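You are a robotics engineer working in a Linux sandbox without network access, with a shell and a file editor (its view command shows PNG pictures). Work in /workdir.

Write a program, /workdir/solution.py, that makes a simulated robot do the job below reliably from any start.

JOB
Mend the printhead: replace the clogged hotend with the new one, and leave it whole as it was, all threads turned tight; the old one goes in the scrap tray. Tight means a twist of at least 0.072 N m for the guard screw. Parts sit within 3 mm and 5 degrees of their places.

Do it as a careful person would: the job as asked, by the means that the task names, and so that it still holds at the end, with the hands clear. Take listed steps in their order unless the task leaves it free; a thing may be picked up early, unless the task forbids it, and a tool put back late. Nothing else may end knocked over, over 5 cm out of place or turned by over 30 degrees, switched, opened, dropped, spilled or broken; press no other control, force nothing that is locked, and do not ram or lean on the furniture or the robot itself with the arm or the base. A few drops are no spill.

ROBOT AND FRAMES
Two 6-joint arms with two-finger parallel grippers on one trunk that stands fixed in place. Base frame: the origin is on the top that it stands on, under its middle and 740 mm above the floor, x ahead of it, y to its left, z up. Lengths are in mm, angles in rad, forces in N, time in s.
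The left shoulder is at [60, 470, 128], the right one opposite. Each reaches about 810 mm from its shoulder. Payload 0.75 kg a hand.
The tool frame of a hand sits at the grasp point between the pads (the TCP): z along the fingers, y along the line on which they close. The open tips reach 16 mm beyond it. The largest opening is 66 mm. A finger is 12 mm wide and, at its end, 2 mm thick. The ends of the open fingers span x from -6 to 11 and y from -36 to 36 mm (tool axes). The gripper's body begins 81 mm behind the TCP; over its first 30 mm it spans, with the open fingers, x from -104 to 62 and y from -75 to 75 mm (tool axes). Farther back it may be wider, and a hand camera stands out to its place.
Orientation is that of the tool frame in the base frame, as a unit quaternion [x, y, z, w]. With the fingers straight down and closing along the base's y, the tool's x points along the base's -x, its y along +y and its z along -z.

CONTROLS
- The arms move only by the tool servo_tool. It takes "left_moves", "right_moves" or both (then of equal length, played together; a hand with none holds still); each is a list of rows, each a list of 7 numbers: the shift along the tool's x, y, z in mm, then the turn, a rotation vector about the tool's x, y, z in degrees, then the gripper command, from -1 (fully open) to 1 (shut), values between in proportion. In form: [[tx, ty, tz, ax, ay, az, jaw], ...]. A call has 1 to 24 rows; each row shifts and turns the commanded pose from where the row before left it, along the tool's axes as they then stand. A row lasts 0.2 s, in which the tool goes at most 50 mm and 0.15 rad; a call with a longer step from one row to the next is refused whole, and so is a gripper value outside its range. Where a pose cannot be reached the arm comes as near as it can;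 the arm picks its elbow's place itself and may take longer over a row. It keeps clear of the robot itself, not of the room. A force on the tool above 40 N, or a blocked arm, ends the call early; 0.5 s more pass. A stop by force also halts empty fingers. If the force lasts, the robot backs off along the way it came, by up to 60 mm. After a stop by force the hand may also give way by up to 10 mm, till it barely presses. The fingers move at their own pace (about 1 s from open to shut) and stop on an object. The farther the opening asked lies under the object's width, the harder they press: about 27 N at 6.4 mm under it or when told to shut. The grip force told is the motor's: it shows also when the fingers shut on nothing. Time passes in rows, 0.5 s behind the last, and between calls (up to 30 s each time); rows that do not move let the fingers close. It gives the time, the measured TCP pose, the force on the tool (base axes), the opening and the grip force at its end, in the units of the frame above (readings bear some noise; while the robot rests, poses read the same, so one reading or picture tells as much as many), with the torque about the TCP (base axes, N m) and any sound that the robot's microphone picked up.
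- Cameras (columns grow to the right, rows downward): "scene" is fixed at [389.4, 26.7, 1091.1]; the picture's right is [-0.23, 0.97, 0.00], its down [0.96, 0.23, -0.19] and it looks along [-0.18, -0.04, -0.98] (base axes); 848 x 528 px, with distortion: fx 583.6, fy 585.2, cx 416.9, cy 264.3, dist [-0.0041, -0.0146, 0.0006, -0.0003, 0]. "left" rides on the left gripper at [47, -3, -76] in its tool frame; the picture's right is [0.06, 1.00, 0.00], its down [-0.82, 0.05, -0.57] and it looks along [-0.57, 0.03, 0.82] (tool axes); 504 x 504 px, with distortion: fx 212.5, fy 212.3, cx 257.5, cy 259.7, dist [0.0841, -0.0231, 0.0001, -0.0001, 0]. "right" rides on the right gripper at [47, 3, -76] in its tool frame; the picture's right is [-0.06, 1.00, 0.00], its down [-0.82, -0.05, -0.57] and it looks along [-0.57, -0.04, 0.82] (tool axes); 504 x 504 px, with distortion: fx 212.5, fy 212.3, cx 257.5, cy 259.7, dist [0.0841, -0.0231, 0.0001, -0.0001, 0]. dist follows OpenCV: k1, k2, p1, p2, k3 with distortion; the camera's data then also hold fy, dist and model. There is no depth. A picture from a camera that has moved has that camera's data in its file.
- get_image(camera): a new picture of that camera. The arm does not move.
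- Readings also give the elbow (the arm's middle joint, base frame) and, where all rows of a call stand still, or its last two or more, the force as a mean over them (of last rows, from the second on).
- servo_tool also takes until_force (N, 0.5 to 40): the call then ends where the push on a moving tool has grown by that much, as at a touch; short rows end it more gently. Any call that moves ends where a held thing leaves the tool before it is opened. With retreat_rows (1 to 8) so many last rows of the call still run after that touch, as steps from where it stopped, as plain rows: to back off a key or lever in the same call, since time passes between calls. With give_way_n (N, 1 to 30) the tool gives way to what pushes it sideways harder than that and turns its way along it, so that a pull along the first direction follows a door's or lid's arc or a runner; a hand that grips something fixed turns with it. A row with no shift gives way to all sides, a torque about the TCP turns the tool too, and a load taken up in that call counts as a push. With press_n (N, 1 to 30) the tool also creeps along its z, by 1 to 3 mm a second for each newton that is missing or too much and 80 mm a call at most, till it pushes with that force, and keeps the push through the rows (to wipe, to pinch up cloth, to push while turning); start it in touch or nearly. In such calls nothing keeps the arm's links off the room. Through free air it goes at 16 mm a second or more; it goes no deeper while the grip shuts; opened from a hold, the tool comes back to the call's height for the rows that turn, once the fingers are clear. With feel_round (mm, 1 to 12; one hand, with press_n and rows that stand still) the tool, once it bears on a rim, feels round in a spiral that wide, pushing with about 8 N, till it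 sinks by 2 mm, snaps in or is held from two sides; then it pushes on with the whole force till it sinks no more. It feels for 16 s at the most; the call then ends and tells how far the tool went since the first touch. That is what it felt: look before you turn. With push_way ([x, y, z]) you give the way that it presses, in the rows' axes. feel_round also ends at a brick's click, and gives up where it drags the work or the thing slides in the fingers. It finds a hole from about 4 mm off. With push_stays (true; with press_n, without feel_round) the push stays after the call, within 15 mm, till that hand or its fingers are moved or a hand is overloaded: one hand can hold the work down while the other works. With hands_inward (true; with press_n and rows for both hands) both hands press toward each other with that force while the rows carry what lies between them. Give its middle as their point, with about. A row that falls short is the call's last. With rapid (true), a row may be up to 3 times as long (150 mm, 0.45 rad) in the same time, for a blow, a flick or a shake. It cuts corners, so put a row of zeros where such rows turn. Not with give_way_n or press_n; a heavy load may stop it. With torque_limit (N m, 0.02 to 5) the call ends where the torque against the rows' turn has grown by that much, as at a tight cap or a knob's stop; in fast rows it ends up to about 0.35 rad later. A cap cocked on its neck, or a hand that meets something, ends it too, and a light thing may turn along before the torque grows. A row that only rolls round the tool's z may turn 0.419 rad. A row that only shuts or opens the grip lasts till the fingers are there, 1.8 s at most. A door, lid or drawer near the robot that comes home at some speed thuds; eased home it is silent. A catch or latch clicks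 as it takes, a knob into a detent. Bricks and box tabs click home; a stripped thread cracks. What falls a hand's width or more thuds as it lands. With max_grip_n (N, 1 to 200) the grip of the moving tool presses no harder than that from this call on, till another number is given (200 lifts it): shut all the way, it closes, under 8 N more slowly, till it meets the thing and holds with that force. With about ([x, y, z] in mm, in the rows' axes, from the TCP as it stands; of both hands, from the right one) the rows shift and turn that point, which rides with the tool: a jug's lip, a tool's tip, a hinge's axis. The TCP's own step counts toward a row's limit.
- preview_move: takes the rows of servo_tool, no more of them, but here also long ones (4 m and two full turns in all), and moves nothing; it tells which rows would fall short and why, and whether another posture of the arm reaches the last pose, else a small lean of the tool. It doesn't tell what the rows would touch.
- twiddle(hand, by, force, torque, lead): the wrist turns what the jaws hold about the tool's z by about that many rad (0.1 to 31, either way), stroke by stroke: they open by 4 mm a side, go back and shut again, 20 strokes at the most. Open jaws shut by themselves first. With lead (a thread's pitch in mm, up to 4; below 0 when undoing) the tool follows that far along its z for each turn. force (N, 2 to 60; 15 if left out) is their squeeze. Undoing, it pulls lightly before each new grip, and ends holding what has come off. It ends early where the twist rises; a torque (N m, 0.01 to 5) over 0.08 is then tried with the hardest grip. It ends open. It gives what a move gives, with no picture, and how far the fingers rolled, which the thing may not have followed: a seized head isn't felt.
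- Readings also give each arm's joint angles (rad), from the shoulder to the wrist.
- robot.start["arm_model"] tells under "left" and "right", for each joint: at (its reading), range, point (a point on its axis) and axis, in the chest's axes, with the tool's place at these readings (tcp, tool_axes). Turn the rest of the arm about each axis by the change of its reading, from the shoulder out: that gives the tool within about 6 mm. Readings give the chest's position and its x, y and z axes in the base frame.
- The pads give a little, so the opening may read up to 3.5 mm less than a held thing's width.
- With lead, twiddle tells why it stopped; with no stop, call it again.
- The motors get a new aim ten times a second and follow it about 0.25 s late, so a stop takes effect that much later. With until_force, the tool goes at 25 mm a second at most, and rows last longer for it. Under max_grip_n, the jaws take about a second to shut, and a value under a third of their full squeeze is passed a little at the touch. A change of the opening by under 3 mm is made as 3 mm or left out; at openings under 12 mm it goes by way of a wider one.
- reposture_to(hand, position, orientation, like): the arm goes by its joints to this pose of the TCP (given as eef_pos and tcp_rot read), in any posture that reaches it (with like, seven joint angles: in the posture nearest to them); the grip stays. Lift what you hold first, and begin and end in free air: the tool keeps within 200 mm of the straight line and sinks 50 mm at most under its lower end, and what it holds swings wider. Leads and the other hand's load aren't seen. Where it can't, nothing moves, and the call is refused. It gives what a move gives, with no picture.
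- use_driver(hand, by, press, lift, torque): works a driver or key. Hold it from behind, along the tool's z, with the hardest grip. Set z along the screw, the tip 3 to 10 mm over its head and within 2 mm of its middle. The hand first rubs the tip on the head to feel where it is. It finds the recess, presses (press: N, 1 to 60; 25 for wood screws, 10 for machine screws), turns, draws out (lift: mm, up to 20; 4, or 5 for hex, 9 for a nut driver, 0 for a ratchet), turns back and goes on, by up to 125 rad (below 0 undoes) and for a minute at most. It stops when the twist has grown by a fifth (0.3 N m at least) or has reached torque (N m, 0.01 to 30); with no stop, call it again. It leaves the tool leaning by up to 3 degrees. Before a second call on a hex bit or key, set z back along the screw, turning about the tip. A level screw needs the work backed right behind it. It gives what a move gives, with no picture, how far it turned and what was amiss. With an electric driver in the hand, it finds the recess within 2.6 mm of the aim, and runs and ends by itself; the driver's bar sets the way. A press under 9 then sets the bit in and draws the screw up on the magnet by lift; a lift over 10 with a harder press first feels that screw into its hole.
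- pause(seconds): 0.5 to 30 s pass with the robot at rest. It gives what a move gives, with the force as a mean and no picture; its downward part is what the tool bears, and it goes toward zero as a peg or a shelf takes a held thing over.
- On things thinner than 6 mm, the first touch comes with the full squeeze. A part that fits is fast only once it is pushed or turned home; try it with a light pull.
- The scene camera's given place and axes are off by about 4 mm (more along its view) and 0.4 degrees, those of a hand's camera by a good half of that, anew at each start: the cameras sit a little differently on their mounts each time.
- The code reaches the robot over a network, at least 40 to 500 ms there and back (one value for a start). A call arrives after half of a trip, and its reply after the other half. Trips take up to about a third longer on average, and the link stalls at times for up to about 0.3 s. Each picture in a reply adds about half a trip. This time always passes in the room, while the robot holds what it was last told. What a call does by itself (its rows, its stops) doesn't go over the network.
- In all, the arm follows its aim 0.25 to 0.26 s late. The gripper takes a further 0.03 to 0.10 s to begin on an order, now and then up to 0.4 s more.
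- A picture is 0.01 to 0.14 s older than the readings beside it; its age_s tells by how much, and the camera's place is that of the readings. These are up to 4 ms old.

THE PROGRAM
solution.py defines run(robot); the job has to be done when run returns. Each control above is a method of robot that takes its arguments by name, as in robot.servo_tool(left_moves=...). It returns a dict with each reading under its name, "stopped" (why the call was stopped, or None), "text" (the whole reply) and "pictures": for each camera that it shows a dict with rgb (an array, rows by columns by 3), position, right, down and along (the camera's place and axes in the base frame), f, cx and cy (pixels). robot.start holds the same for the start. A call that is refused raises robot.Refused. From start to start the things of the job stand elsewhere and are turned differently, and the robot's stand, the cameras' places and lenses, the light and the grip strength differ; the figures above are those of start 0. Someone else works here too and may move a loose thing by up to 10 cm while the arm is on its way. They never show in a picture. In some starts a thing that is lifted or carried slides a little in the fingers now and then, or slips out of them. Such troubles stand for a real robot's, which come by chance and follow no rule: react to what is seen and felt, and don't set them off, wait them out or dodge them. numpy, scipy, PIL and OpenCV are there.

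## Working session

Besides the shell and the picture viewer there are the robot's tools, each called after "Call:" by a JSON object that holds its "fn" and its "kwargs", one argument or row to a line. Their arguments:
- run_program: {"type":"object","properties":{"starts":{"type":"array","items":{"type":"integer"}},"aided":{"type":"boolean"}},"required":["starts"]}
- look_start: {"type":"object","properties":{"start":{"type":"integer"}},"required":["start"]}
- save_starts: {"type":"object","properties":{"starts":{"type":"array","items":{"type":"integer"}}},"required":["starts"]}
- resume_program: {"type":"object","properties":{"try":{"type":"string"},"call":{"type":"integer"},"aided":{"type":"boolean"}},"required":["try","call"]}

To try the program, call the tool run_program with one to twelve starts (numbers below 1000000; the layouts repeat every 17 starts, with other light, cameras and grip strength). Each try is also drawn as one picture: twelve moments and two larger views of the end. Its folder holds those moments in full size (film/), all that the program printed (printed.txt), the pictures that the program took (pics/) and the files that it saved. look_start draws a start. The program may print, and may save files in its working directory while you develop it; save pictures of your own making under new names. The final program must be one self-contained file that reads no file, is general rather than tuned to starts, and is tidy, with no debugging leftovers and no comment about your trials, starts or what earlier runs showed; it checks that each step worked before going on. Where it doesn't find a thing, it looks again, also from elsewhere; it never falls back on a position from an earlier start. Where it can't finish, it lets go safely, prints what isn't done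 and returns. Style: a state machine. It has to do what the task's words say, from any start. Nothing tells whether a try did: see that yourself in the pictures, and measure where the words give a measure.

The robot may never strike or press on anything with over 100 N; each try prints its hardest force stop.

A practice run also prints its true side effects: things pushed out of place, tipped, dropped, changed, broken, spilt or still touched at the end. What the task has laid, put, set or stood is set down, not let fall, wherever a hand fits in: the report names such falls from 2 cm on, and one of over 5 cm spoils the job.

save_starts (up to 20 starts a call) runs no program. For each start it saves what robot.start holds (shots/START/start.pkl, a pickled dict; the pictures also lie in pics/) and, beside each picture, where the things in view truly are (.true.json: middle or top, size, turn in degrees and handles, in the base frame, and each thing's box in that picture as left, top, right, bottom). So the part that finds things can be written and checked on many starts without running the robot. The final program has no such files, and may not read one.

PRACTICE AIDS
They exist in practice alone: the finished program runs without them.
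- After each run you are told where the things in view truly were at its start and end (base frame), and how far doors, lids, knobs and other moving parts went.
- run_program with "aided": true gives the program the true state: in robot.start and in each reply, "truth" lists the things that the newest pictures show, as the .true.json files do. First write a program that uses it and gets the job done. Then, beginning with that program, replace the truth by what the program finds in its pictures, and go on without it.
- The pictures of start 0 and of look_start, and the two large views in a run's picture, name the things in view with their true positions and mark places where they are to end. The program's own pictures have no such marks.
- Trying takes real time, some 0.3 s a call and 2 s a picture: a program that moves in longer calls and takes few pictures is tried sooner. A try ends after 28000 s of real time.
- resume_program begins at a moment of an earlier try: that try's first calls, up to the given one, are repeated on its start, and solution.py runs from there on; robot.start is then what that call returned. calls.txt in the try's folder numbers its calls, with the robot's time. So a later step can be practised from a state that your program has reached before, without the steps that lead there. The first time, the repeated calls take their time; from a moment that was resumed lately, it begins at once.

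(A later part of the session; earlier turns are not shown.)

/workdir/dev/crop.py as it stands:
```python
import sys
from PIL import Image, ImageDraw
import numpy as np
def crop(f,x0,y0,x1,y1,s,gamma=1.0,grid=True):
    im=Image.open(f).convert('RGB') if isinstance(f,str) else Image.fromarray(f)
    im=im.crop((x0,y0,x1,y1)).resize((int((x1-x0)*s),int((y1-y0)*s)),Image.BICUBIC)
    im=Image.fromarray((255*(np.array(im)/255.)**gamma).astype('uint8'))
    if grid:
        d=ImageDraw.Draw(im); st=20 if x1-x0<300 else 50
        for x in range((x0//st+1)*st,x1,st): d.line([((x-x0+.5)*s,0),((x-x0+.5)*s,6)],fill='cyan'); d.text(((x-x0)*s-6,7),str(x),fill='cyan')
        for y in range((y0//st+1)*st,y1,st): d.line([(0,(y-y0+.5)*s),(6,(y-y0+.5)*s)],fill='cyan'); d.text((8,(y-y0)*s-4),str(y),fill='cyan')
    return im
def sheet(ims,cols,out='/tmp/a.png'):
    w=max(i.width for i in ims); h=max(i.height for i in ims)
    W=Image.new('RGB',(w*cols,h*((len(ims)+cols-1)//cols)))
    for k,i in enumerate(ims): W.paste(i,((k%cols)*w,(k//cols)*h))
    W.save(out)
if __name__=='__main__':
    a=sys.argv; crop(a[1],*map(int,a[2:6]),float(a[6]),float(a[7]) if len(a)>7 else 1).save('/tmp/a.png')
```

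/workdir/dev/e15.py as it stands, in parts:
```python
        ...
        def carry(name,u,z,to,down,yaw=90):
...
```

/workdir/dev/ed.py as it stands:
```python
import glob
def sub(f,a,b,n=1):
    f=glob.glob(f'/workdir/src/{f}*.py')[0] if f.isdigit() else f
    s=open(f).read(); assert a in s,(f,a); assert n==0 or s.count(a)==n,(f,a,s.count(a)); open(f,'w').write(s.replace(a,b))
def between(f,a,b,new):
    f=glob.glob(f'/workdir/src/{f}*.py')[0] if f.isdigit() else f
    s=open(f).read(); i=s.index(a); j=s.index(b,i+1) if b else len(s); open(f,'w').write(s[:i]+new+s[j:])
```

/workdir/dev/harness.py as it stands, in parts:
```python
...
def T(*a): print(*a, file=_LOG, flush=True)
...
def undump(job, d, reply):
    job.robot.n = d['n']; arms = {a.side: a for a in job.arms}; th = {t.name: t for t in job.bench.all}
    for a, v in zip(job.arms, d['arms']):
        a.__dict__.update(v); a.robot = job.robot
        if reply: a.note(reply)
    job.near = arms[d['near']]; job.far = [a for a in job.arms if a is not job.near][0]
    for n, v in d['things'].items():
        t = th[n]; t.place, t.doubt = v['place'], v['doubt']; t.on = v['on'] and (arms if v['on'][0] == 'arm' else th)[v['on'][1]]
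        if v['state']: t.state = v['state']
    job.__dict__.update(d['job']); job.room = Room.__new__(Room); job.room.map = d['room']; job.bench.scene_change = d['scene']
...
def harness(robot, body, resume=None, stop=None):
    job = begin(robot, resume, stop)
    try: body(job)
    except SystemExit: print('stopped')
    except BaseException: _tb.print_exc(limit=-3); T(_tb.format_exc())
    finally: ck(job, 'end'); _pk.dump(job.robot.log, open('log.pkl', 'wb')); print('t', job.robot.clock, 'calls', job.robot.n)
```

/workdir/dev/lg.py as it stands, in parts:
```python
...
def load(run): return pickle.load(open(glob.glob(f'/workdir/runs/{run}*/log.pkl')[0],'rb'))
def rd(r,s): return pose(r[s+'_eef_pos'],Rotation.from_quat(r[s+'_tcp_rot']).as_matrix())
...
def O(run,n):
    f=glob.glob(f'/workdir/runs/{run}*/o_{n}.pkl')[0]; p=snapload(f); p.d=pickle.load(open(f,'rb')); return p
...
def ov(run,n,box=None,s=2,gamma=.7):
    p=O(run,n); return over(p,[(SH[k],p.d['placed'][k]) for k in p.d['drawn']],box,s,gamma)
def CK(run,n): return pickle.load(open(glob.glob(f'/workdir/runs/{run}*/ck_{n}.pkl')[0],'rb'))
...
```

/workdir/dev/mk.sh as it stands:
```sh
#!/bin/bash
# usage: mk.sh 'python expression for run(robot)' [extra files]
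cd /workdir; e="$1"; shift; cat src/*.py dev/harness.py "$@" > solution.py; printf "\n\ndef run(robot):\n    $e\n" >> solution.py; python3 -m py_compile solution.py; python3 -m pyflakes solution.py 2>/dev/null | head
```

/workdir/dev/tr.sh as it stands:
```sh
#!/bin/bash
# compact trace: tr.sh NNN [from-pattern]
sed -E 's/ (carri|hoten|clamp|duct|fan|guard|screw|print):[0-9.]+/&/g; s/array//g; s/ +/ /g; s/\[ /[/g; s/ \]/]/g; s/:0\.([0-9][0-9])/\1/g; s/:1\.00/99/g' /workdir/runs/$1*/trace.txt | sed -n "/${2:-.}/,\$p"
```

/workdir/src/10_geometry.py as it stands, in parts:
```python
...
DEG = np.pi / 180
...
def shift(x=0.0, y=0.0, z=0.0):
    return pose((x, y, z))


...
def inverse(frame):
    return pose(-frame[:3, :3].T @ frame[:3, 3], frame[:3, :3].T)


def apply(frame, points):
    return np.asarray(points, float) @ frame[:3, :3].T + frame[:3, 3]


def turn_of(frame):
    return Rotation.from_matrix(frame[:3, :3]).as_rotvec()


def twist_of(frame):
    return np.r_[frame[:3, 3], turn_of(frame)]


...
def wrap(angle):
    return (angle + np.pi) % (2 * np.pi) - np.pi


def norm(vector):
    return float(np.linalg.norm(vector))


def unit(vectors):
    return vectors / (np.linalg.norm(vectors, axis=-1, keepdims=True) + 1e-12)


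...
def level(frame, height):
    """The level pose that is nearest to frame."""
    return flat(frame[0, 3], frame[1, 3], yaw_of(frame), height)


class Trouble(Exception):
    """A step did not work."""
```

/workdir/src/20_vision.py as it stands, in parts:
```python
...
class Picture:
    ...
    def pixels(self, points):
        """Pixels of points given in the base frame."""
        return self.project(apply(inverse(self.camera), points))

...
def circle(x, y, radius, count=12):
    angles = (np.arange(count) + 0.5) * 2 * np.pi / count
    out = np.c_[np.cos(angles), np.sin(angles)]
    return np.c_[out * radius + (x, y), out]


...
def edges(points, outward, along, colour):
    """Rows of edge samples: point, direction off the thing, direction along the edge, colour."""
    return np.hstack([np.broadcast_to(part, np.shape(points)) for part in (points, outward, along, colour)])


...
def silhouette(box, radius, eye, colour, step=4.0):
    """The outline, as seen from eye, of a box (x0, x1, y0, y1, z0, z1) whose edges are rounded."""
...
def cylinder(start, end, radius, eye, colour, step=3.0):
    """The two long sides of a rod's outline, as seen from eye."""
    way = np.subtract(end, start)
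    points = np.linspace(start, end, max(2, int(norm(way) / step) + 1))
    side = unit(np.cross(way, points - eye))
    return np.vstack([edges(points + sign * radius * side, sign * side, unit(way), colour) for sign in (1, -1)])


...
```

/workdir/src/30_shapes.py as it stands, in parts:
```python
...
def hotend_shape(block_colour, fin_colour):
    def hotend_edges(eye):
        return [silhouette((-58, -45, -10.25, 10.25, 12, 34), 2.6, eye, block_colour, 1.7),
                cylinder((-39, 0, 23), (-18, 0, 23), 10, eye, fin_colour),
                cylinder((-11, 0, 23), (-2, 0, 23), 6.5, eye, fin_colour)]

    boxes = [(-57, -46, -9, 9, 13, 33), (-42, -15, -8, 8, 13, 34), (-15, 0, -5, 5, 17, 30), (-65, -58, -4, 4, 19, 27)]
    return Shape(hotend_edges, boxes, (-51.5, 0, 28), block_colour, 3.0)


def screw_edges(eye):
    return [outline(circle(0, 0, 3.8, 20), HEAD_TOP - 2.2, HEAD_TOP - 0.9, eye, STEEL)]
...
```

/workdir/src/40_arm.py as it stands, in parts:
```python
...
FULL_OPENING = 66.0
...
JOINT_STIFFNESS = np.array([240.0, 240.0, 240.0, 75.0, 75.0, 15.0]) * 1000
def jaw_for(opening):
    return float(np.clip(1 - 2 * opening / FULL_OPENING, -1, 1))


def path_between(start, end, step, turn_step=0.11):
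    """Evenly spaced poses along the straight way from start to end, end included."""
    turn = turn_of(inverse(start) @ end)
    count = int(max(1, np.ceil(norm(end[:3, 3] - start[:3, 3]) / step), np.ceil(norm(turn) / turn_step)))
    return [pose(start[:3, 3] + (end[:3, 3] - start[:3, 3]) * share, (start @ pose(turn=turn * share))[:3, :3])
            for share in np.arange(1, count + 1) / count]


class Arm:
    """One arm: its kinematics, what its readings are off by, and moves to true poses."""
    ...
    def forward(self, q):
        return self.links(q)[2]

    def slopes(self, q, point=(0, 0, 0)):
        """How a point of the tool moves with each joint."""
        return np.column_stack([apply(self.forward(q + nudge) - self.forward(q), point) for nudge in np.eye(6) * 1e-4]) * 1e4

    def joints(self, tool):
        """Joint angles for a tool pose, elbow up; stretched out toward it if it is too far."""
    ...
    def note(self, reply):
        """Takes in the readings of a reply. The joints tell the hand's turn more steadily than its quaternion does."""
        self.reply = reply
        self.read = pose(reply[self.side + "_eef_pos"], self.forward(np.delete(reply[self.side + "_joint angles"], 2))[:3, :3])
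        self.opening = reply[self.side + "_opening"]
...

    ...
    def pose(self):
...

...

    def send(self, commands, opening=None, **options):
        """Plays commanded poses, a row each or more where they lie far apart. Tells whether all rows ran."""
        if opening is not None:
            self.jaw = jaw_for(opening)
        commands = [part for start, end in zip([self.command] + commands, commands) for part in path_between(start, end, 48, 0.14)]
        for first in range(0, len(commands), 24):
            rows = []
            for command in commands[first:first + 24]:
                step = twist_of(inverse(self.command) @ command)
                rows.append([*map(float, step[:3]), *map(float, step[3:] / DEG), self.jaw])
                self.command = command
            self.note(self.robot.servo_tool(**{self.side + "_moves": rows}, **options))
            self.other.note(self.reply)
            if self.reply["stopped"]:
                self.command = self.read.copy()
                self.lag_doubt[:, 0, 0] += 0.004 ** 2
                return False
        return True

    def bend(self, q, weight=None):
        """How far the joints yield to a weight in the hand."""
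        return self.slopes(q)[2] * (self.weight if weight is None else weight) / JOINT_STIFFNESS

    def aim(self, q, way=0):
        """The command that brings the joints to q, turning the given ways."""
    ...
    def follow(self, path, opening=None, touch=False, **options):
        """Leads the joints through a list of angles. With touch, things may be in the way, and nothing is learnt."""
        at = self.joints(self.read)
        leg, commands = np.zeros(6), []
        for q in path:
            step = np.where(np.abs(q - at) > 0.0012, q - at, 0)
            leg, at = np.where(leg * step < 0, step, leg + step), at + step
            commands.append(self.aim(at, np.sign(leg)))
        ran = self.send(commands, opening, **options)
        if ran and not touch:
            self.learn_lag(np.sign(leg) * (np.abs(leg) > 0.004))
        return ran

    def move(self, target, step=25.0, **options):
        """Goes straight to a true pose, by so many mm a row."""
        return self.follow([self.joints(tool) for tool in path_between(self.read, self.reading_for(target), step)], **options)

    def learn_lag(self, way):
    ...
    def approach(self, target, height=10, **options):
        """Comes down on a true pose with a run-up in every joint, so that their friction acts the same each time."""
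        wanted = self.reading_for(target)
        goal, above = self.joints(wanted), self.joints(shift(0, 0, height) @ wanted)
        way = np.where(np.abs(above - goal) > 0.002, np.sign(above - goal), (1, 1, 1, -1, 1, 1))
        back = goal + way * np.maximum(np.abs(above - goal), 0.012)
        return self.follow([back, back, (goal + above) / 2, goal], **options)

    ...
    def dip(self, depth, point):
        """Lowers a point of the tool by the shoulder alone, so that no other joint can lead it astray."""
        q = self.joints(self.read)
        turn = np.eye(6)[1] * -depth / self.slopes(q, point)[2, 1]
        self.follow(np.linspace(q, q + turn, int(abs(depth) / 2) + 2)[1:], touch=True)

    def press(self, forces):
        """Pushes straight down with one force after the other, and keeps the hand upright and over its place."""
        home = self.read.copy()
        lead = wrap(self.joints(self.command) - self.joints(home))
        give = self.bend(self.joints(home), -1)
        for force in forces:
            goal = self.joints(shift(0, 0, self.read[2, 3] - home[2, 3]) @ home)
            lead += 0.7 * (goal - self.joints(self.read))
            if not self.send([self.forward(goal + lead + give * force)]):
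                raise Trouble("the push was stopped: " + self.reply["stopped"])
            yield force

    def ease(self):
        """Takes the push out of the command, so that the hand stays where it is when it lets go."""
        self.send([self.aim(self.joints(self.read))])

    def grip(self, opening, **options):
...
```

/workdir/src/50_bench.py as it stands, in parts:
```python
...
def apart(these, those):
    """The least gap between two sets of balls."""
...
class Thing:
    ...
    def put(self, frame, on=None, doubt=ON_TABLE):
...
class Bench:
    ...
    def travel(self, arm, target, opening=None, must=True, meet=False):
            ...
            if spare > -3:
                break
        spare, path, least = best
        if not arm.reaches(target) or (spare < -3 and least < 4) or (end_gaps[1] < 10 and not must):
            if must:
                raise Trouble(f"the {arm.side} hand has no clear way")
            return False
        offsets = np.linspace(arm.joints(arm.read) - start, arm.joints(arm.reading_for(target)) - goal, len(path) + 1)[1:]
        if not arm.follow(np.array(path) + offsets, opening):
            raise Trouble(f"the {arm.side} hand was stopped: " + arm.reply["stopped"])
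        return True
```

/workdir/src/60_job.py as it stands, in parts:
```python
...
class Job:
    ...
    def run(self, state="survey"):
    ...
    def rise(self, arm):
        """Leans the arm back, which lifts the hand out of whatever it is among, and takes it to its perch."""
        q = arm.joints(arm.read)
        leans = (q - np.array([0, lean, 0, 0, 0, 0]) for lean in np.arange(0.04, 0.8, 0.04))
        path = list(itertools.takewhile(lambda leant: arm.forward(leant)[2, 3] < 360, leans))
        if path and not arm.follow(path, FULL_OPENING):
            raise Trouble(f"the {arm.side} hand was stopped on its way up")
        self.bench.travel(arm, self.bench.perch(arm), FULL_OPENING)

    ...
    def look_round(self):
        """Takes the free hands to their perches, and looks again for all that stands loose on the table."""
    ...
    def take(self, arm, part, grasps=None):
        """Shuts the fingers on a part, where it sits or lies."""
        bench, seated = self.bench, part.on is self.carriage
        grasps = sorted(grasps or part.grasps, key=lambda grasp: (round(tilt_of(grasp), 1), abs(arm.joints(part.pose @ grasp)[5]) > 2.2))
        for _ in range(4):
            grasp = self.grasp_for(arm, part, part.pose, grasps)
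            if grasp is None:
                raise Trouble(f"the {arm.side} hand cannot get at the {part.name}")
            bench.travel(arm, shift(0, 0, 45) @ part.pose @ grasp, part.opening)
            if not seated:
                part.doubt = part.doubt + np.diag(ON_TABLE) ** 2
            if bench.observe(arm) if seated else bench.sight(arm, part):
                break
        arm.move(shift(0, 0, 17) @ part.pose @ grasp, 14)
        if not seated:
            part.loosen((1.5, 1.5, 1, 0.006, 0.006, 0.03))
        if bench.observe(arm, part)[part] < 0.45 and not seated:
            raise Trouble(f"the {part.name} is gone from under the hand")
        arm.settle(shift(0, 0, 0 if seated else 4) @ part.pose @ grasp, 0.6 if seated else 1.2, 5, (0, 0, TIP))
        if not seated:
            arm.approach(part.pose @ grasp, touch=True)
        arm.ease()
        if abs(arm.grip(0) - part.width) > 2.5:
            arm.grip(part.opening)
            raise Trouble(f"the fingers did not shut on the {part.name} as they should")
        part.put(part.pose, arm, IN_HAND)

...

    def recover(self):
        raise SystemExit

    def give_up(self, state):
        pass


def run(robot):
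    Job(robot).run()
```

```bash
cd /workdir && cat > dev/ik.py <<'E'
import sys; sys.path.insert(0,'/workdir/dev')
from lg import *
from lg import _R
def series(run,ckn,side,ckrun=None):
    d=CK(ckrun or run,ckn); arm=Arm(_R,side); arm.__dict__.update(d['arms'][side=='right']); c=arm.command; out=[]
    for n,k,kw,r in load(run):
        if n<=ckn or side+'_eef_pos' not in r: continue
        mv=kw.get(side+'_moves') or []
        for m in mv: c=c@pose(m[:3],np.array(m[3:6])*DEG)
        q=np.delete(r[side+'_joint angles'],2); T0=arm.forward(q)
        Jv=arm.slopes(q)/1000; Jw=np.column_stack([turn_of(arm.forward(q+e)@inverse(T0)) for e in np.eye(6)*1e-4])*1e4
        tau=-(Jv.T@r[side+'_contact_force']+Jw.T@r[side+'_ft_torque'])
        out.append((n,len(mv),q,arm.joints(c),tau,r))
        if r.get('stopped'): c=rd(r,side)
    return out
if __name__=='__main__':
    K=JOINT_STIFFNESS/1000
    s=series('048',183,'left','046'); c0=s[2][3]; q0=s[2][2]
    for n,m,q,c,tau,r in s[2:52]:
        print(n,m,'c',((c-c0)*1000).round().astype(int),'q',((q-c0)*1000).round().astype(int),'srv',((q+tau/K-c0)*1000).round().astype(int))
E
python3 dev/ik.py
```

```text
186 1 c [0 0 0 0 0 0] q [  2   0   3 -17  -7   6] srv [  2   0   4 -17  -5   5]
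187 1 c [0 0 0 0 0 0] q [  2   0   3 -17  -7   6] srv [  2   1   5 -16  -3   7]
188 1 c [0 0 0 0 0 0] q [  2   0   3 -17  -7   6] srv [  3   1   6 -15  -2   6]
189 1 c [0 0 0 0 0 0] q [  2   0   3 -17  -7   6] srv [  3   1   4 -15  -7   7]
190 1 c [0 7 0 0 0 0] q [  2   2   3 -17  -9   6] srv [  2   3  -3 -17 -22  11]
191 1 c [ 0 -7  0  0  0  0] q [  2   6   3 -17   0   6] srv [  4   1   2 -15   4   7]
192 1 c [0 7 0 0 0 0] q [  2   4   3 -17  -5   6] srv [  3   6   4 -16  -6   8]
193 1 c [ 0 -7  0  0  0  0] q [  2   4   3 -17   0   6] srv [  2   0  -2 -17  -4   9]
194 1 c [0 7 0 0 0 0] q [  2   4   3 -17  -7   6] srv [  2   5   5 -17  -5   9]
195 1 c [ 0 -7  0  0  0  0] q [  2   4   3 -17  -2   6] srv [  3  -1   1 -16   3  10]
196 1 c [0 0 4 0 0 0] q [  2   4   3 -17  -5   6] srv [  3   7  12 -16   9  11]
197 1 c [ 0  0 -4  0  0  0] q [  2   4   3 -17   0   6] srv [  3  -3  -4 -15  -6   9]
198 1 c [0 0 4 0 0 0] q [  2   4   3 -17  -5   6] srv [  3   5   9 -16   6  10]
199 1 c [ 0  0 -4  0  0  0] q [  2   4   3 -17  -2   6] srv [  2   2  -4 -16 -14  10]
200 1 c [0 0 0 0 2 0] q [  2   4   1 -17  -2   6] srv [  1   3   3 -18   4  11]
201 1 c [0 0 0 0 4 0] q [  2   4   3 -17  -5   6] srv [  2   6  11 -17  11   8]
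202 1 c [0 0 0 0 6 0] q [  2   4   3 -10   0   6] srv [  1   4   2 -12  -1   0]
203 1 c [0 0 0 0 8 0] q [  2   4   1 -10   2   6] srv [ 3  2 -2 -9 -1  1]
204 1 c [ 0  0  0  0 10  0] q [  2   4   1 -10   7   6] srv [  2   1  -5 -10  -2   8]
205 1 c [ 0  0  0  0 12  0] q [  2   4   1 -10   9   6] srv [  0   4   0 -13   8   5]
206 1 c [ 0  0  0  0 12  0] q [  2   4   1 -10   9   6] srv [  0   3  -1 -13   5   7]
207 1 c [ 0  0  0  0 10  0] q [  2   4   1 -10   9   6] srv [  2   1  -3 -10   5   5]
208 1 c [0 0 0 0 8 0] q [  2   4   1 -10   9   6] srv [  1   3  -2 -11   5   3]
209 1 c [0 0 0 0 6 0] q [  2   4   1 -10   9   6] srv [ 3  2 -8 -9 -6  4]
210 1 c [0 0 0 0 4 0] q [  2   4   1 -10   0   6] srv [  1   5   6 -11   8   6]
211 1 c [0 0 0 0 2 0] q [  2   4   1 -10   0   6] srv [ 2  4  0 -9 -3  5]
212 1 c [0 0 0 0 0 0] q [  2   4   1 -10   0   6] srv [  1   2  -2 -11  -4   4]
213 1 c [ 0  0  0  0 -2  0] q [  2   4   1 -11   0   6] srv [  2   1  -8 -11 -14   6]
214 1 c [ 0  0  0  0 -2  0] q [  2   4   1 -11   0   6] srv [  2   1  -7 -11 -13   6]
215 1 c [0 0 0 0 0 0] q [  2   4   0 -11   0   6] srv [  2   3  -2 -12  -2   5]
216 1 c [0 0 0 2 0 0] q [  2   4   0 -11   0   6] srv [  2   3  -1 -11  -1   5]
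217 1 c [0 0 0 4 0 0] q [  2   4   0 -11   0   6] srv [ 3  4 -1 -9  0  3]
218 1 c [0 0 0 6 0 0] q [  2   4   0 -11   0   6] srv [  2   2  -2 -12  -1   3]
219 1 c [0 0 0 8 0 0] q [  2   4   0 -11   0   6] srv [  1   1  -3 -12  -2   8]
220 1 c [ 0  0  0 10  0  0] q [ 2  4  0 -3  0  6] srv [ 2  3  0 -3  1  5]
221 1 c [ 0  0  0 12  0  0] q [ 2  4  0 -3  0  6] srv [ 1  4  0 -4 -1  2]
222 1 c [ 0  0  0 14  0  0] q [ 2  4  0 -3  0  6] srv [ 4  2 -2  1 -1  4]
223 1 c [ 0  0  0 14  0  0] q [ 2  4  0 -3  0  6] srv [ 2  3 -1 -2 -2  4]
224 1 c [ 0  0  0 12  0  0] q [ 2  4  0 -3  0  6] srv [ 0  4  0 -4 -2  6]
225 1 c [ 0  0  0 10  0  0] q [ 2  4  0 -3  0  6] srv [ 2  3 -1 -2 -1  3]
226 1 c [0 0 0 8 0 0] q [ 2  4  0 -3  0  6] srv [ 0  3  0 -6  0  0]
227 1 c [0 0 0 6 0 0] q [ 2  4  0 -3 -2  6] srv [ 1  3  0 -4 -2  0]
228 1 c [0 0 0 4 0 0] q [ 2  4  0 -8 -4  6] srv [ 5  4  6 -5  9 10]
229 1 c [0 0 0 2 0 0] q [  2   4   0 -11  -4   6] srv [  3   5   5 -10   4  13]
230 1 c [0 0 0 0 0 0] q [  2   4   0 -11  -4   6] srv [  2   3   3 -12   3   9]
231 1 c [ 0  0  0 -2  0  0] q [  2   4   0 -11  -4   6] srv [  3   6   4 -10   2   8]
232 1 c [ 0  0  0 -4  0  0] q [  2   4   0 -11  -4   6] srv [  0   5   3 -15   2   7]
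233 1 c [ 0  0  0 -4  0  0] q [  2   4   0 -11  -4   6] srv [  2   6   4 -12   1   6]
234 1 c [0 0 0 0 0 0] q [  2   4   0 -11  -4   6] srv [  1   4   4 -12   4   9]
235 1 c [0 0 3 0 0 0] q [  2   4   0 -11  -2   6] srv [  1   3   1 -13   3   7]
```

```bash
cd /workdir && python3 - <<'E'
import sys; sys.path.insert(0,'dev')
from lg import *
print([t for t in load('051')[-1][3]['truth'] if 'hotend' in t['name']])
ims=[]
for n,name in ((296,'new hotend'),(294,'new hotend'),(269,'clogged hotend'),(261,'clogged hotend'),(252,'clogged hotend'),(237,'clogged hotend')):
    p=O('051',n); c=p.pixels(apply(p.d['placed'][name],[(-32,0,23)]))[0].astype(int)
    ims.append(ov('051',n,(c[0]-85,c[1]-85,c[0]+85,c[1]+85),3,.55))
sheet(ims,3)
E
```

```text
[{'name': 'new hotend', 'centre': [34.0, -181.0, 11.0], 'size': [22.0, 64.0, 22.0], 'yaw': -118.0, 'tilt': 0, 'foot_top_z': [0.0, 23.0]}, {'name': 'clogged hotend', 'centre': [72.0, -283.0, 15.0], 'size': [22.0, 64.0, 22.0], 'yaw': -177.0, 'tilt': 0, 'foot_top_z': [4.0, 26.0]}]
```

View /tmp/a.png

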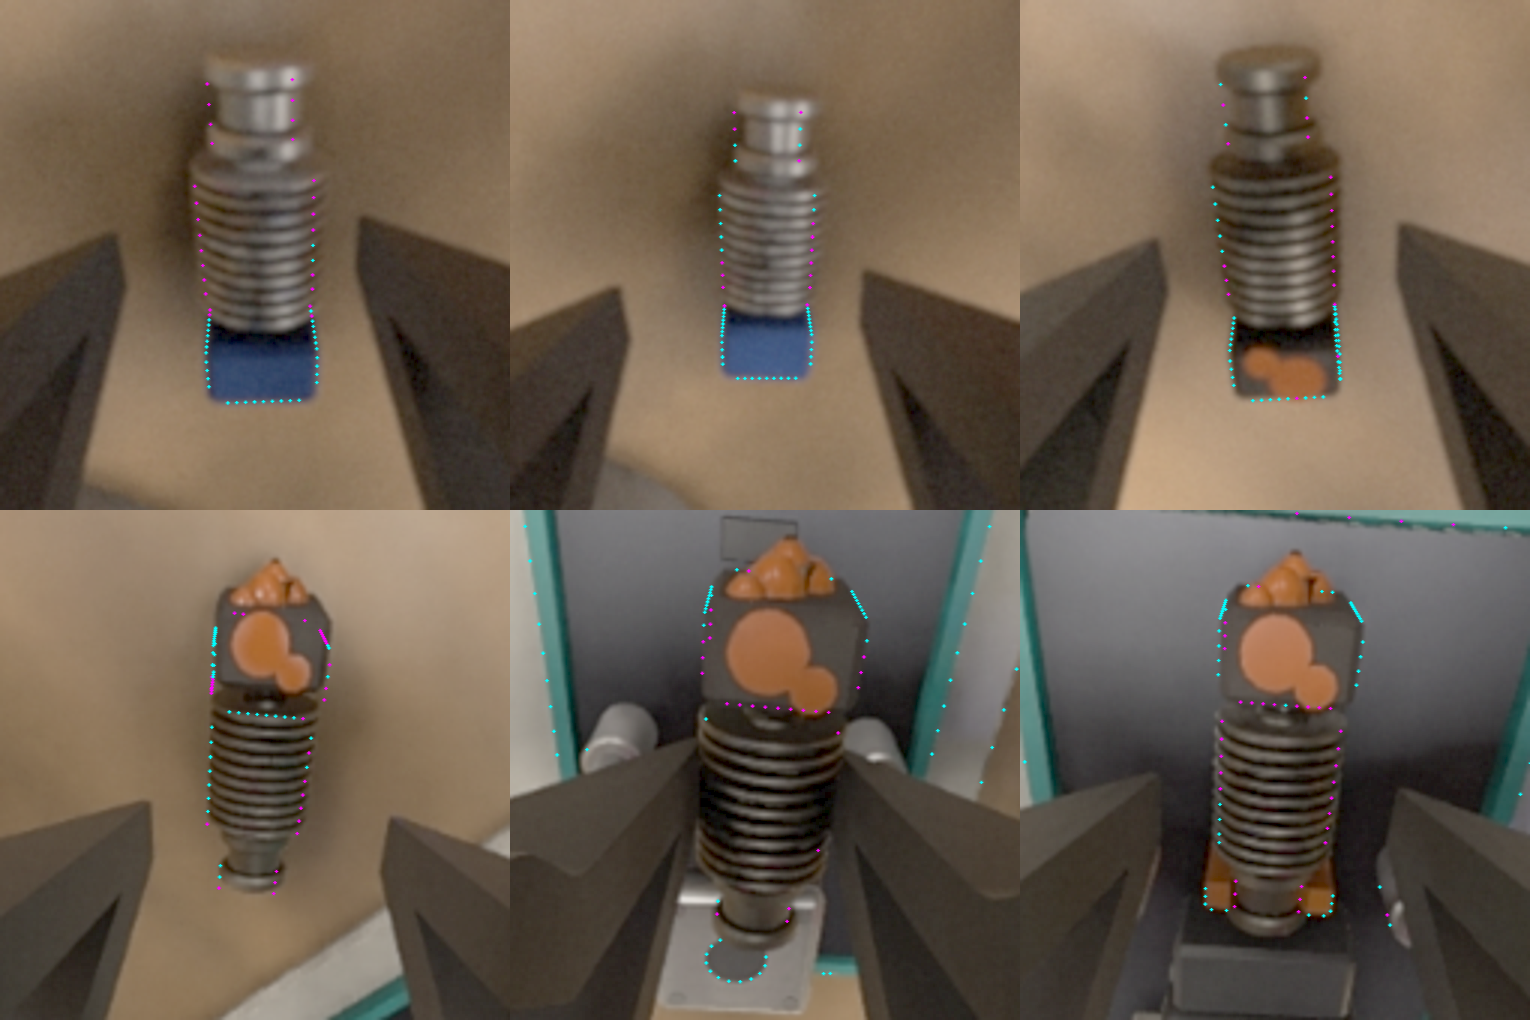

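```bash
cd /workdir && cat dev/dims.py dev/sn.py | head -70
```

```text
exec(open('/workdir/dev/sn.py').read())
def fitdims(make,p0,sig,views,names=None,show=True):
    """make(params)->Shape ; views=[(picture,pose,sigma6,mid)] ; joint Gauss-Newton over dims and poses"""
    p=np.array(p0,float); sig=np.array(sig,float); n=len(p); xs=[np.zeros(6) for v in views]
    def P(v,x): M=shift(*v[3]); return v[1]@M@from_twist(x)@inverse(M)
    for k,v in enumerate(views):
        sh=make(p); f=Fit(v[0],lambda x:[(sh,inverse(v[0].camera)@P(v,x))],v[2],(10,8,6,4,3,2)); xs[k]=f.x
    for reach in (4,3,2,2,1.5,1.5):
        J=[];R=[]
        for k,v in enumerate(views):
            pic=v[0]; T=inverse(pic.camera)@P(v,xs[k]); eye=inverse(T)[:3,3]
            rows=np.vstack(make(p).edges(eye)); pts=apply(T,rows[:,:3]); ok=(sample(pic.clear,pic.project(pts))>.99)
            spot,nr,found=find_steps(pic,T,rows,reach); ok&=found>.12
            def m(pp,x):
                r=np.vstack(make(pp).edges(eye))
                if len(r)!=len(rows): return None
                return ((pic.project(apply(inverse(pic.camera)@P(v,x),r[:,:3]))-spot)*nr).sum(1)[ok]
            r=m(p,xs[k]); j=np.zeros((len(r),n+6*len(views)))
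            for i in range(n):
                a=m(p+np.eye(n)[i]*1e-3,xs[k])
                j[:,i]=(a-r)*1e3 if a is not None else (r-m(p-np.eye(n)[i]*1e-3,xs[k]))*1e3
            for i in range(6): j[:,n+6*k+i]=(m(p,xs[k]+np.eye(6)[i]*1e-5)-r)*1e5
            J.append(j);R.append(r)
        J=np.vstack(J);R=np.concatenate(R); S=np.r_[sig,np.concatenate([v[2] for v in views])]; x0=np.r_[p-p0,np.concatenate(xs)]
        left=R
        for sc in np.geomspace(reach,.4,8):
            w=1/(1+(left/sc)**2)**2/.4**2; A=J.T@(J*w[:,None])+np.diag(1/S**2); d=-np.linalg.solve(A,J.T@(w*R)+x0/S**2); left=R+J@d
        p=p+d[:n]; xs=[x+d[n+6*k:n+6*k+6] for k,x in enumerate(xs)]
    sd=np.sqrt(np.diag(np.linalg.inv(A)))
    print(' '.join(f'{(names or "p "*n).split()[i]}={p[i]:.2f}({sd[i]:.2f})' for i in range(n)),'inl',(np.abs(left)<.8).sum(),len(left))
    for x in xs: print('   ',x*[1,1,1,57,57,57])
    return p,[P(v,x) for v,x in zip(views,xs)]
def bbox(p,sh,T,m=15):
    px=p.pixels(apply(T,np.vstack(sh.edges(apply(inverse(T),p.camera[:3,3])))[:,:3])); c=(px.min(0)+px.max(0))/2; r=int((px.max(0)-px.min(0)).max()/2+m)
    return (int(c[0]-r),int(c[1]-r),int(c[0]+r),int(c[1]+r))
def show(sh,views,poses,cols=4,size=360):
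    ims=[]
    for v,T in zip(views,poses):
        b=bbox(v[0],sh,T); ims.append(over(v[0],[(sh,T)],b,size/(b[2]-b[0])))
    return ims
SEAT=[.6,.6,.1,.003,.003,.01]; FREE=[4,4,3,.05,.05,.05]; TABLE=[5,5,2,.01,.01,.05]
import pickle,sys,glob
sys.path.insert(0,'/workdir/dev')
for f in sorted(glob.glob('/workdir/src/*.py')): exec(open(f).read())
from crop import crop,sheet
np.set_printoptions(suppress=True,linewidth=200,precision=2)
def snapload(f):
    d=pickle.load(open(f,'rb')); p=Picture.__new__(Picture); p.rgb=d['rgb'].astype(np.float32); p.log=np.log(cv2.GaussianBlur(p.rgb,(0,0),0.8)+8)
    p.camera=d['cam']; p.focal=d['focal']; p.centre=d['centre']; p.dist=d['dist']; p.clear=d['clear'].astype(np.float32); p.tool=d['tool']; p.read=d['read']; p.truth=d['truth']; return p
def on_plane(p,px,F,axis,val):
    """pixel -> point in frame F on the plane coordinate[axis]=val"""
    o=apply(inverse(F),p.camera[:3,3]); r=p.rays(px)@F[:3,:3]
    return o+r*((val-o[axis])/r[:,axis:axis+1])
def rectify(p,F,axis,val,a0,a1,b0,b1,s=5,gamma=.7,tick=10):
    """orthophoto of the plane axis=val in frame F; other two axes span a0..a1 (right), b0..b1 (up)"""
    from PIL import Image,ImageDraw
    A=np.arange(a0,a1,1/s)+.5/s; B=np.arange(b1,b0,-1/s)-.5/s; g=np.zeros((len(B),len(A),3)); o=[k for k in range(3) if k!=axis]
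    g[...,o[0]]=A[None]; g[...,o[1]]=B[:,None]; g[...,axis]=val
    px=p.pixels(apply(F,g)).astype(np.float32); im=cv2.remap(p.rgb,px[...,0],px[...,1],cv2.INTER_CUBIC)
    im=Image.fromarray((255*(np.clip(im,0,255)/255)**gamma).astype('uint8')); d=ImageDraw.Draw(im)
    for x in range(int(np.ceil(a0/tick))*tick,int(a1),tick):
        d.text(((x-a0)*s-6,0),str(x),fill='cyan')
        for y in range(int(np.ceil(b0/tick))*tick,int(b1),tick): d.rectangle([(x-a0)*s-1,(b1-y)*s-1,(x-a0)*s,(b1-y)*s],fill='cyan')
    for y in range(int(np.ceil(b0/tick))*tick,int(b1),tick): d.text((0,(b1-y)*s-5),str(y),fill='cyan')
    return im
H2=flat(188,70)
def fixcam(p,H=H2,shapes=None,verbose=True):
    shapes=shapes or [NEST,CARRIAGE]; C=p.camera
    sc=lambda x:[(s,inverse(C@from_twist(x))@H) for s in shapes]
    f=Fit(p,sc,[3,3,3,.015,.015,.015],(8,6,4,3,2,1.5)); p.camera=C@from_twist(f.x)
```

```bash
cd /workdir && python3 - <<'E'
import sys; sys.path.insert(0,'dev')
from ed import *
between('30','    def hotend_edges(eye):','    boxes = [(-57','''    def hotend_edges(eye):
        rim = circle(0, 23, 7.9, 22)
        rim = rim[(((eye[1:] - rim[:, :2]) * rim[:, 2:]).sum(1) > 0) == (eye[0] < 0)]
        radial = np.c_[np.zeros(len(rim)), rim[:, 2:]]
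        return [silhouette((-58, -45, -10.25, 10.25, 12, 34), 2.6, eye, block_colour, 1.7),
                cylinder((-39, 0, 23), (-18, 0, 23), 10.6, eye, fin_colour),
                cylinder((-8.5, 0, 23), (-5, 0, 23), 6, eye, fin_colour, 1.5),
                edges(np.c_[np.zeros(len(rim)), rim[:, :2]], unit(radial + X), np.cross(radial, X), fin_colour)]

''')
between('40','    def send(self','    def bend(self','''    def send(self, commands, opening=None, **options):
        """Plays commanded poses, a row each or more where they lie far apart."""
        if opening is not None:
            self.jaw = jaw_for(opening)
        commands = [part for start, end in zip([self.command] + commands, commands) for part in path_between(start, end, 48, 0.14)]
        for first in range(0, len(commands), 24):
            rows, command = [], self.command
            for following in commands[first:first + 24]:
                step, command = twist_of(inverse(command) @ following), following
                rows.append([*map(float, step[:3]), *map(float, step[3:] / DEG), self.jaw])
            self.note(self.robot.servo_tool(**{self.side + "_moves": rows}, **options))
            self.other.note(self.reply)
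            self.command = self.read.copy() if self.reply["stopped"] else command
            if self.reply["stopped"]:
                raise Trouble(self.reply["stopped"])

''')
sub('40','''        ran = self.send(commands, opening, **options)
        if ran and not touch:
            self.learn_lag(np.sign(leg) * (np.abs(leg) > 0.004))
        return ran
''','''        self.send(commands, opening, **options)
        if not touch:
            self.learn_lag(np.sign(leg) * (np.abs(leg) > 0.004))
''')
sub('40','        return self.follow([self.joints(tool) for tool in path_between','        self.follow([self.joints(tool) for tool in path_between')
sub('40','        return self.follow([back, back,','        self.follow([back, back,')
sub('40','''            if not self.send([self.forward(goal + lead + give * force)]):
                raise Trouble("the push was stopped: " + self.reply["stopped"])
''','''            self.send([self.forward(goal + lead + give * force)])
''')
sub('40','''        self.send([self.aim(self.joints(self.read))])
''','''        q = self.joints(self.read)
        lead = wrap(self.joints(self.command) - self.joints(self.aim(q)))
        self.send([self.aim(q, np.clip(lead / self.lag[:, 1], -0.8, 0.8))])
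''')
sub('50','''        if not arm.follow(np.array(path) + offsets, opening):
            raise Trouble(f"the {arm.side} hand was stopped: " + arm.reply["stopped"])
''','''        arm.follow(np.array(path) + offsets, opening)
''')
sub('60','''        if path and not arm.follow(path, FULL_OPENING):
            raise Trouble(f"the {arm.side} hand was stopped on its way up")
''','''        arm.follow(path or [q], FULL_OPENING)
''')
sub('60','''            arm.approach(part.pose @ grasp, touch=True)
        arm.ease()
''','''            arm.approach(part.pose @ grasp, touch=True)
''')
between('60','    def recover(self):','def run(robot)','''    def recover(self):
        """Notes what the hands have lost, lifts them clear, and looks at everything anew."""
        for arm in self.arms:
            arm.ease()
            for thing in self.bench.things:
                if thing.on is arm and arm.opening < thing.width - 4:
                    thing.put(level(thing.pose, thing.rest))
                    arm.weight = 0.0
            if arm.pose[2, 3] < 110:
                arm.move(shift(0, 0, 45) @ arm.pose, 12)
        self.look_round()

    def give_up(self, state):
        pass


''')
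E
dev/mk.sh "harness(robot, lambda j: (j.recover(), j.run('fetch_new')), resume=('051',303), stop='clamp_on')"
```

```text
(no output)
```

Call:
{"fn": "resume_program", "kwargs": {
  "try": "051_start2",
  "call": 303,
  "aided": true
}}

```text
start 2: the program ran to its end; ended at 373 s after 2 calls; force stops 1, the hardest at 49 N; side effects: ph hot end is still touched; ph carriage is still touched; picture: runs/052_start2/film.png
truly, at the start (base frame, mm): new hotend middle [41.0, -123.0, 11.0], turned -133.0 degrees; neck clamp middle [181.0, 70.0, 35.0], turned -90.0 degrees; fan duct middle [162.0, 70.0, 29.0], turned -90.0 degrees; small fan middle [159.0, 70.0, 49.0], turned -90.0 degrees; fan guard middle [162.0, 70.0, 53.0], turned -90.0 degrees; guard screw middle [181.0, 40.0, 54.0], turned -90.0 degrees; clogged hotend middle [156.0, 70.0, 23.0], turned -90.0 degrees; scrap tray top [68.0, -275.0, 4.0], turned -90.0 degrees; electric cross screwdriver middle [247.0, -191.0, 159.0], turned -111.0 degrees; cross screwdriver middle [276.0, -113.0, 101.0], turned -111.0 degrees; way bar (green end pushed in: it drives in; red: o middle [252.0, -193.0, 108.0], slid to -5.0 (shut -5.0, open 5.0); leaflet middle [482.0, 96.0, 133.0], turned -84.0 degrees; tool block middle [261.0, -151.0, 35.0], turned -111.0 degrees; printhead carriage middle [188.0, 70.0, 30.0], turned -90.0 degrees; scrap tray middle [68.0, -275.0, 13.0], turned -90.0 degrees
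truly, at the end (base frame, mm): new hotend middle [175.0, 17.0, 54.0], turned -69.0 degrees; neck clamp middle [48.0, 149.0, 5.0], turned -45.0 degrees; fan duct middle [212.0, 189.0, 19.0], turned -90.0 degrees; small fan middle [209.0, 189.0, 39.0], turned -90.0 degrees; fan guard middle [123.0, 209.0, 3.0], turned -90.0 degrees; guard screw middle [141.0, 239.0, 7.0], turned -20.0 degrees; guard screw middle [141.0, 179.0, 7.0], turned 3.0 degrees; clogged hotend middle [72.0, -280.0, 15.0], turned -178.0 degrees; scrap tray top [68.0, -275.0, 4.0], turned -90.0 degrees; printhead carriage middle [188.0, 70.0, 30.0], turned -90.0 degrees; cross screwdriver middle [276.0, -113.0, 101.0], turned -111.0 degrees; tool block middle [261.0, -151.0, 35.0], turned -111.0 degrees; electric cross screwdriver middle [247.0, -194.0, 159.0], turned -110.0 degrees; screw block middle [48.0, 240.0, 7.0], turned -90.0 degrees; leaflet middle [482.0, 96.0, 133.0], turned -84.0 degrees; scrap tray middle [68.0, -275.0, 13.0], turned -90.0 degrees
truly, parts that move: way bar (green end pushed in: it drives in; red: o slides from -5 (shut) to 5 (open) mm: -5 at the start, -5 to -5 on the way, -5 at the end
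Traceback (most recent call last):
  File "solution.py", line 1772, in recover
    arm.ease()
    ~~~~~~~~^^
  File "solution.py", line 859, in ease
    self.send([self.aim(q, np.clip(lead / self.lag[:, 1], -0.8, 0.8))])
    ~~~~~~~~~^^^^^^^^^^^^^^^^^^^^^^^^^^^^^^^^^^^^^^^^^^^^^^^^^^^^^^^^^^
  File "solution.py", line 782, in send
    raise Trouble(self.reply["stopped"])
<run_path>.Trouble: stopped in row 5 (right hand): the force on the tool passed its limit at 49 N (the readings are from after the stop); the commanded pose is now the measured one
t 373.1 calls 305
```

```bash
cd /workdir && dev/tr.sh 052 | cut -c1-220
```

```text
=== recover call 303 t=0
[305] !! None stopped in row 5 (right hand): the force on the tool passed its limit at 49 N (the readings are from after the stop); the commanded pose is now the measured one
Traceback (most recent call last):
 File "solution.py", line 1869, in harness
 try: body(job)
 ~~~~^^^^^
 File "solution.py", line 1876, in <lambda>
 harness(robot, lambda j: (j.recover(), j.run('fetch_new')), resume=('051',303), stop='clamp_on')
 ~~~~~~~~~^^
 File "solution.py", line 1853, in g
 r = f(*a, **kw)
 File "solution.py", line 1772, in recover
 arm.ease()
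 ~~~~~~~~^^
 File "solution.py", line 859, in ease
 self.send([self.aim(q, np.clip(lead / self.lag[:, 1], -0.8, 0.8))])
 ~~~~~~~~~^^^^^^^^^^^^^^^^^^^^^^^^^^^^^^^^^^^^^^^^^^^^^^^^^^^^^^^^^^
 File "solution.py", line 782, in send
 raise Trouble(self.reply["stopped"])
<run_path>.Trouble: stopped in row 5 (right hand): the force on the tool passed its limit at 49 N (the readings are from after the stop); the commanded pose is now the measured one

=== end call 305 t=373
```

```bash
cd /workdir && python3 - <<'E'
import sys; sys.path.insert(0,'dev')
from ed import *
sub('dev/harness.py',"        if reply: a.note(reply)\n","        if reply:\n            a.note(reply); assert norm(a.read[:3, 3] - v['read'][:3, 3]) < 5, 'replay differs from the checkpoint'\n")
E
dev/mk.sh "harness(robot, lambda j: j.run('fetch_new'), resume=('051',287), stop='clamp_on')"
```

```text
(no output)
```

Call:
{"fn": "resume_program", "kwargs": {
  "try": "051_start2",
  "call": 287,
  "aided": true
}}

```text
start 2: the program ran to its end; ended at 448 s after 80 calls; force stops 0; side effects: none; picture: runs/053_start2/film.png
truly, at the start (base frame, mm): new hotend middle [41.0, -123.0, 11.0], turned -133.0 degrees; neck clamp middle [181.0, 70.0, 35.0], turned -90.0 degrees; fan duct middle [162.0, 70.0, 29.0], turned -90.0 degrees; small fan middle [159.0, 70.0, 49.0], turned -90.0 degrees; fan guard middle [162.0, 70.0, 53.0], turned -90.0 degrees; guard screw middle [181.0, 40.0, 54.0], turned -90.0 degrees; clogged hotend middle [156.0, 70.0, 23.0], turned -90.0 degrees; scrap tray top [68.0, -275.0, 4.0], turned -90.0 degrees; electric cross screwdriver middle [247.0, -191.0, 159.0], turned -111.0 degrees; cross screwdriver middle [276.0, -113.0, 101.0], turned -111.0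 degrees; way bar (green end pushed in: it drives in; red: o middle [252.0, -193.0, 108.0], slid to -5.0 (shut -5.0, open 5.0); leaflet middle [482.0, 96.0, 133.0], turned -84.0 degrees; tool block middle [261.0, -151.0, 35.0], turned -111.0 degrees; printhead carriage middle [188.0, 70.0, 30.0], turned -90.0 degrees; scrap tray middle [68.0, -275.0, 13.0], turned -90.0 degrees
truly, at the end (base frame, mm): new hotend middle [157.0, 69.0, 23.0], turned -90.0 degrees; neck clamp middle [48.0, 149.0, 5.0], turned -45.0 degrees; fan duct middle [212.0, 189.0, 19.0], turned -90.0 degrees; small fan middle [209.0, 189.0, 39.0], turned -90.0 degrees; fan guard middle [123.0, 209.0, 3.0], turned -90.0 degrees; guard screw middle [141.0, 239.0, 7.0], turned -20.0 degrees; guard screw middle [141.0, 179.0, 7.0], turned 3.0 degrees; clogged hotend middle [72.0, -280.0, 15.0], turned -178.0 degrees; scrap tray top [68.0, -275.0, 4.0], turned -90.0 degrees; printhead carriage middle [188.0, 70.0, 30.0], turned -90.0 degrees; electric cross screwdriver middle [247.0, -194.0, 159.0], turned -110.0 degrees; screw block middle [48.0, 240.0, 7.0], turned -90.0 degrees; cross screwdriver middle [276.0, -113.0, 101.0], turned -111.0 degrees; tool block middle [261.0, -151.0, 35.0], turned -111.0 degrees; way bar (green end pushed in: it drives in; red: o middle [251.0, -195.0, 108.0], slid to -5.0 (shut -5.0, open 5.0); leaflet middle [482.0, 96.0, 133.0], turned -84.0 degrees
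truly, parts that move: way bar (green end pushed in: it drives in; red: o slides from -5 (shut) to 5 (open) mm: -5 at the start, -5 to -5 on the way, -5 at the end; electric cross screwdriver shaft turns from 0 (shut) to 360 (open) degrees: 10284.2 at the start, 10284.2 to 10284.2 on the way, 10284.2 at the end
new_in: the new hotend does not sit right
stopped
t 447.9 calls 367
```

```bash
cd /workdir && dev/tr.sh 053 | cut -c1-220
```

```text
=== fetch_new call 287 t=0
[287] t=0 > map_room
[292] t=356 > take right new hotend
[294] obs r - hoten60 est[40.6 -120.4 7.4] true[41. -123. 11.] y-130.5/-133.0 t0.2/0 ('H', ([-161.7, -180.4, 12.4]))
[296] obs r - hoten59 est[40.4 -119.1 7.8] true[41. -123. 11.] y-130.4/-133.0 t0.2/0 ('H', ([-161.9, -179.2, 12.8]))
[301] t=367 > hand_over new hotend right left 
[301] t=367 > free_spot right new hotend 
[301] t=367 > lay right new hotend 
[303] obs r [-0.6 0.6 -0.6 -0.1 0. 0.] print77 carri69 hoten60 est[168.6 -44.5 58.2] true[173. -47. 62.] y-82.9/-87.0 t1.5/0 ('H', ([-38.9, -119.2, 63.2]))
[303] obs r [-0. 0.1 -0.2 -0. 0. 0.] print81 carri68 hoten77 est[169.1 -44.4 56.2] true[173. -47. 62.] y-82.8/-87.0 t12.9/0 ('H', ([-36.9, -118.8, 65.3]))
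[306] t=375 > let_go right new hotend 
[310] obs r [-0.7 -0.2 0.2 0.1 -0.2 0.1] print77 carri61 hoten69 est[174.9 -45.8 10.] true[176. -48. 11.] y-88.5/-92.0 t0.1/0 ('H', ([-32.9, -118.6, 14.9]))
=== new_in call 311 t=383
[311] t=383 > install new hotend 
[311] t=383 > take left new hotend 
[313] obs l [-0.2 -0.5 -1.1 0.2 -0.2 -0.] print80 carri98 hoten81 est[176.5 -46.3 9.8] true[176. -48. 11.] y-91.2/-92.0 t1.0/0 ('H', ([-31.5, -118. , 15.2]))
[315] obs l [0.1 -0.2 0. -0.1 -0.1 0.] print76 carri99 hoten74 est[176.4 -46.1 10.1] true[176. -48. 11.] y-90.7/-92.0 t1.1/0 ('H', ([-31.6, -118. , 15.4]))
[322] obs l [-0.2 -0.1 0.6 -0.1 -0. 0.] print90 carri82 hoten74 est[154.3 73.3 84.6] true[155. 71. 86.] y-88.3/-89.0 t0.3/1 ('H', ([-52.3, 0.8, 89.6]))
[324] obs l [0.3 -0.2 -0.1 0.1 0. 0.1] print96 carri94 hoten89 est[154.7 72.2 37.4] true[155. 70. 38.] y-89.7/-90.0 t0.2/1 ('H', ([-52. , 0.2, 42.4]))
[328] obs l [0.1 -0.1 0.2 -0.1 -0. -0.] print90 carri89 hoten89 est[156.6 72. 33.1] true[157. 70. 34.] y-89.2/-90.0 t0.2/1 ('H', ([-50. , -0.2, 38.3]))
[331] t=408 > let_go left new hotend carriage
[334] t=412 > check_seated new hotend
[335] obs l [-0.5 0.3 0.2 -0.1 0.2 -0.] print95 carri94 hoten76 est[154.1 72.3 25.3] true[155. 70. 26.] y-89.3/-90.0 t4.1/7 ('H', ([-52.6, 0.1, 29.]))
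=== recover call 335 t=412
[338] t=415 > look_round
[343] spot neck clamp (([48., 150.]), 49) est[43.2 144.4 5.2] true[48. 149. 5.] y-40.5/-45.0 t0.0/0
[343] spot fan duct False 
[343] spot fan guard (([91., 202.]), 179) est[117.2 201.9 3.5] true[123. 209. 3.] y89.1/-90.0 t0.0/0
[343] spot electric driver (([245., -197.]), -19) est[244.6 -197.3 6.] true[245. -190. 6.] y-109.5/None t0.0/[0.01, -0.03, 1.0]
[343] spot tool block (([244., -191.]), -21) est[259.6 -151.9 35.] true[261. -151. 35.] y-111.4/-111.0 t0.0/0
[343] spot scrap tray (([64., -275.]), -91) est[64.4 -275.5 13.] true[68. -275. 13.] y179.1/-90.0 t0.0/0
[343] spot leaflet (([555., 299.]), -83) 
=== new_in call 343 t=420
[343] t=420 > install new hotend 
[343] t=420 > take left new hotend 
[345] obs l [0. -0. 0. 0.1 -0. 0.] print95 carri85 hoten80
[347] obs l [0.3 -0.3 -0.3 -0. -0.1 -0.] print91 carri93 hoten73 est[154.3 72.3 25.] true[155. 70. 26.] y-89.2/-90.0 t4.8/7 ('H', ([-52.5, 0. , 28.5]))
[354] obs l [-0.4 0.1 0.4 -0.1 0. 0.] print93 carri70 hoten71 est[155.6 73.1 83.4] true[156. 71. 84.] y-90.6/-91.0 t1.2/3 ('H', ([-50.8, 1.1, 88.1]))
[356] obs l [0.3 -0.1 0. -0. 0. 0.] print94 carri85 hoten87 est[154.7 73.5 35.2] true[155. 72. 36.] y-89.6/-90.0 t0.7/2 ('H', ([-51.8, 1.2, 40.2]))
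[360] obs l [0.1 -0.1 -0.1 0.1 -0.1 0.1] print92 carri95 hoten87 est[154.5 72.5 33.2] true[155. 71. 34.] y-89.5/-90.0 t0.4/2 ('H', ([-52. , 0.2, 38.3]))
[363] t=444 > let_go left new hotend carriage
[366] t=448 > check_seated new hotend
[367] obs l [-0.3 0.2 -0.2 0. -0. -0.1] print89 carri91 hoten75 est[155.8 71.5 20.5] true[157. 69. 23.] y-89.4/-90.0 t0.8/0 ('H', ([-51. , -0.3, 25.5]))
=== clamp_on call 367 t=448
=== end call 367 t=448
```

```bash
cd /workdir
cat > dev/e34.py <<'E'
def exp(j):
    d = _pk.load(open(_glob.glob('/workdir/runs/053*/ck_311.pkl')[0], 'rb'))
    for t in (j.guard, j.clamp, j.duct, j.driver, j.block, j.tray): t.place = d['things'][t.name]['place']
    j.run('clamp_on')
E
dev/mk.sh "harness(robot, exp, resume=('053',367), stop='recover')" dev/e34.py
```

```text
(no output)
```

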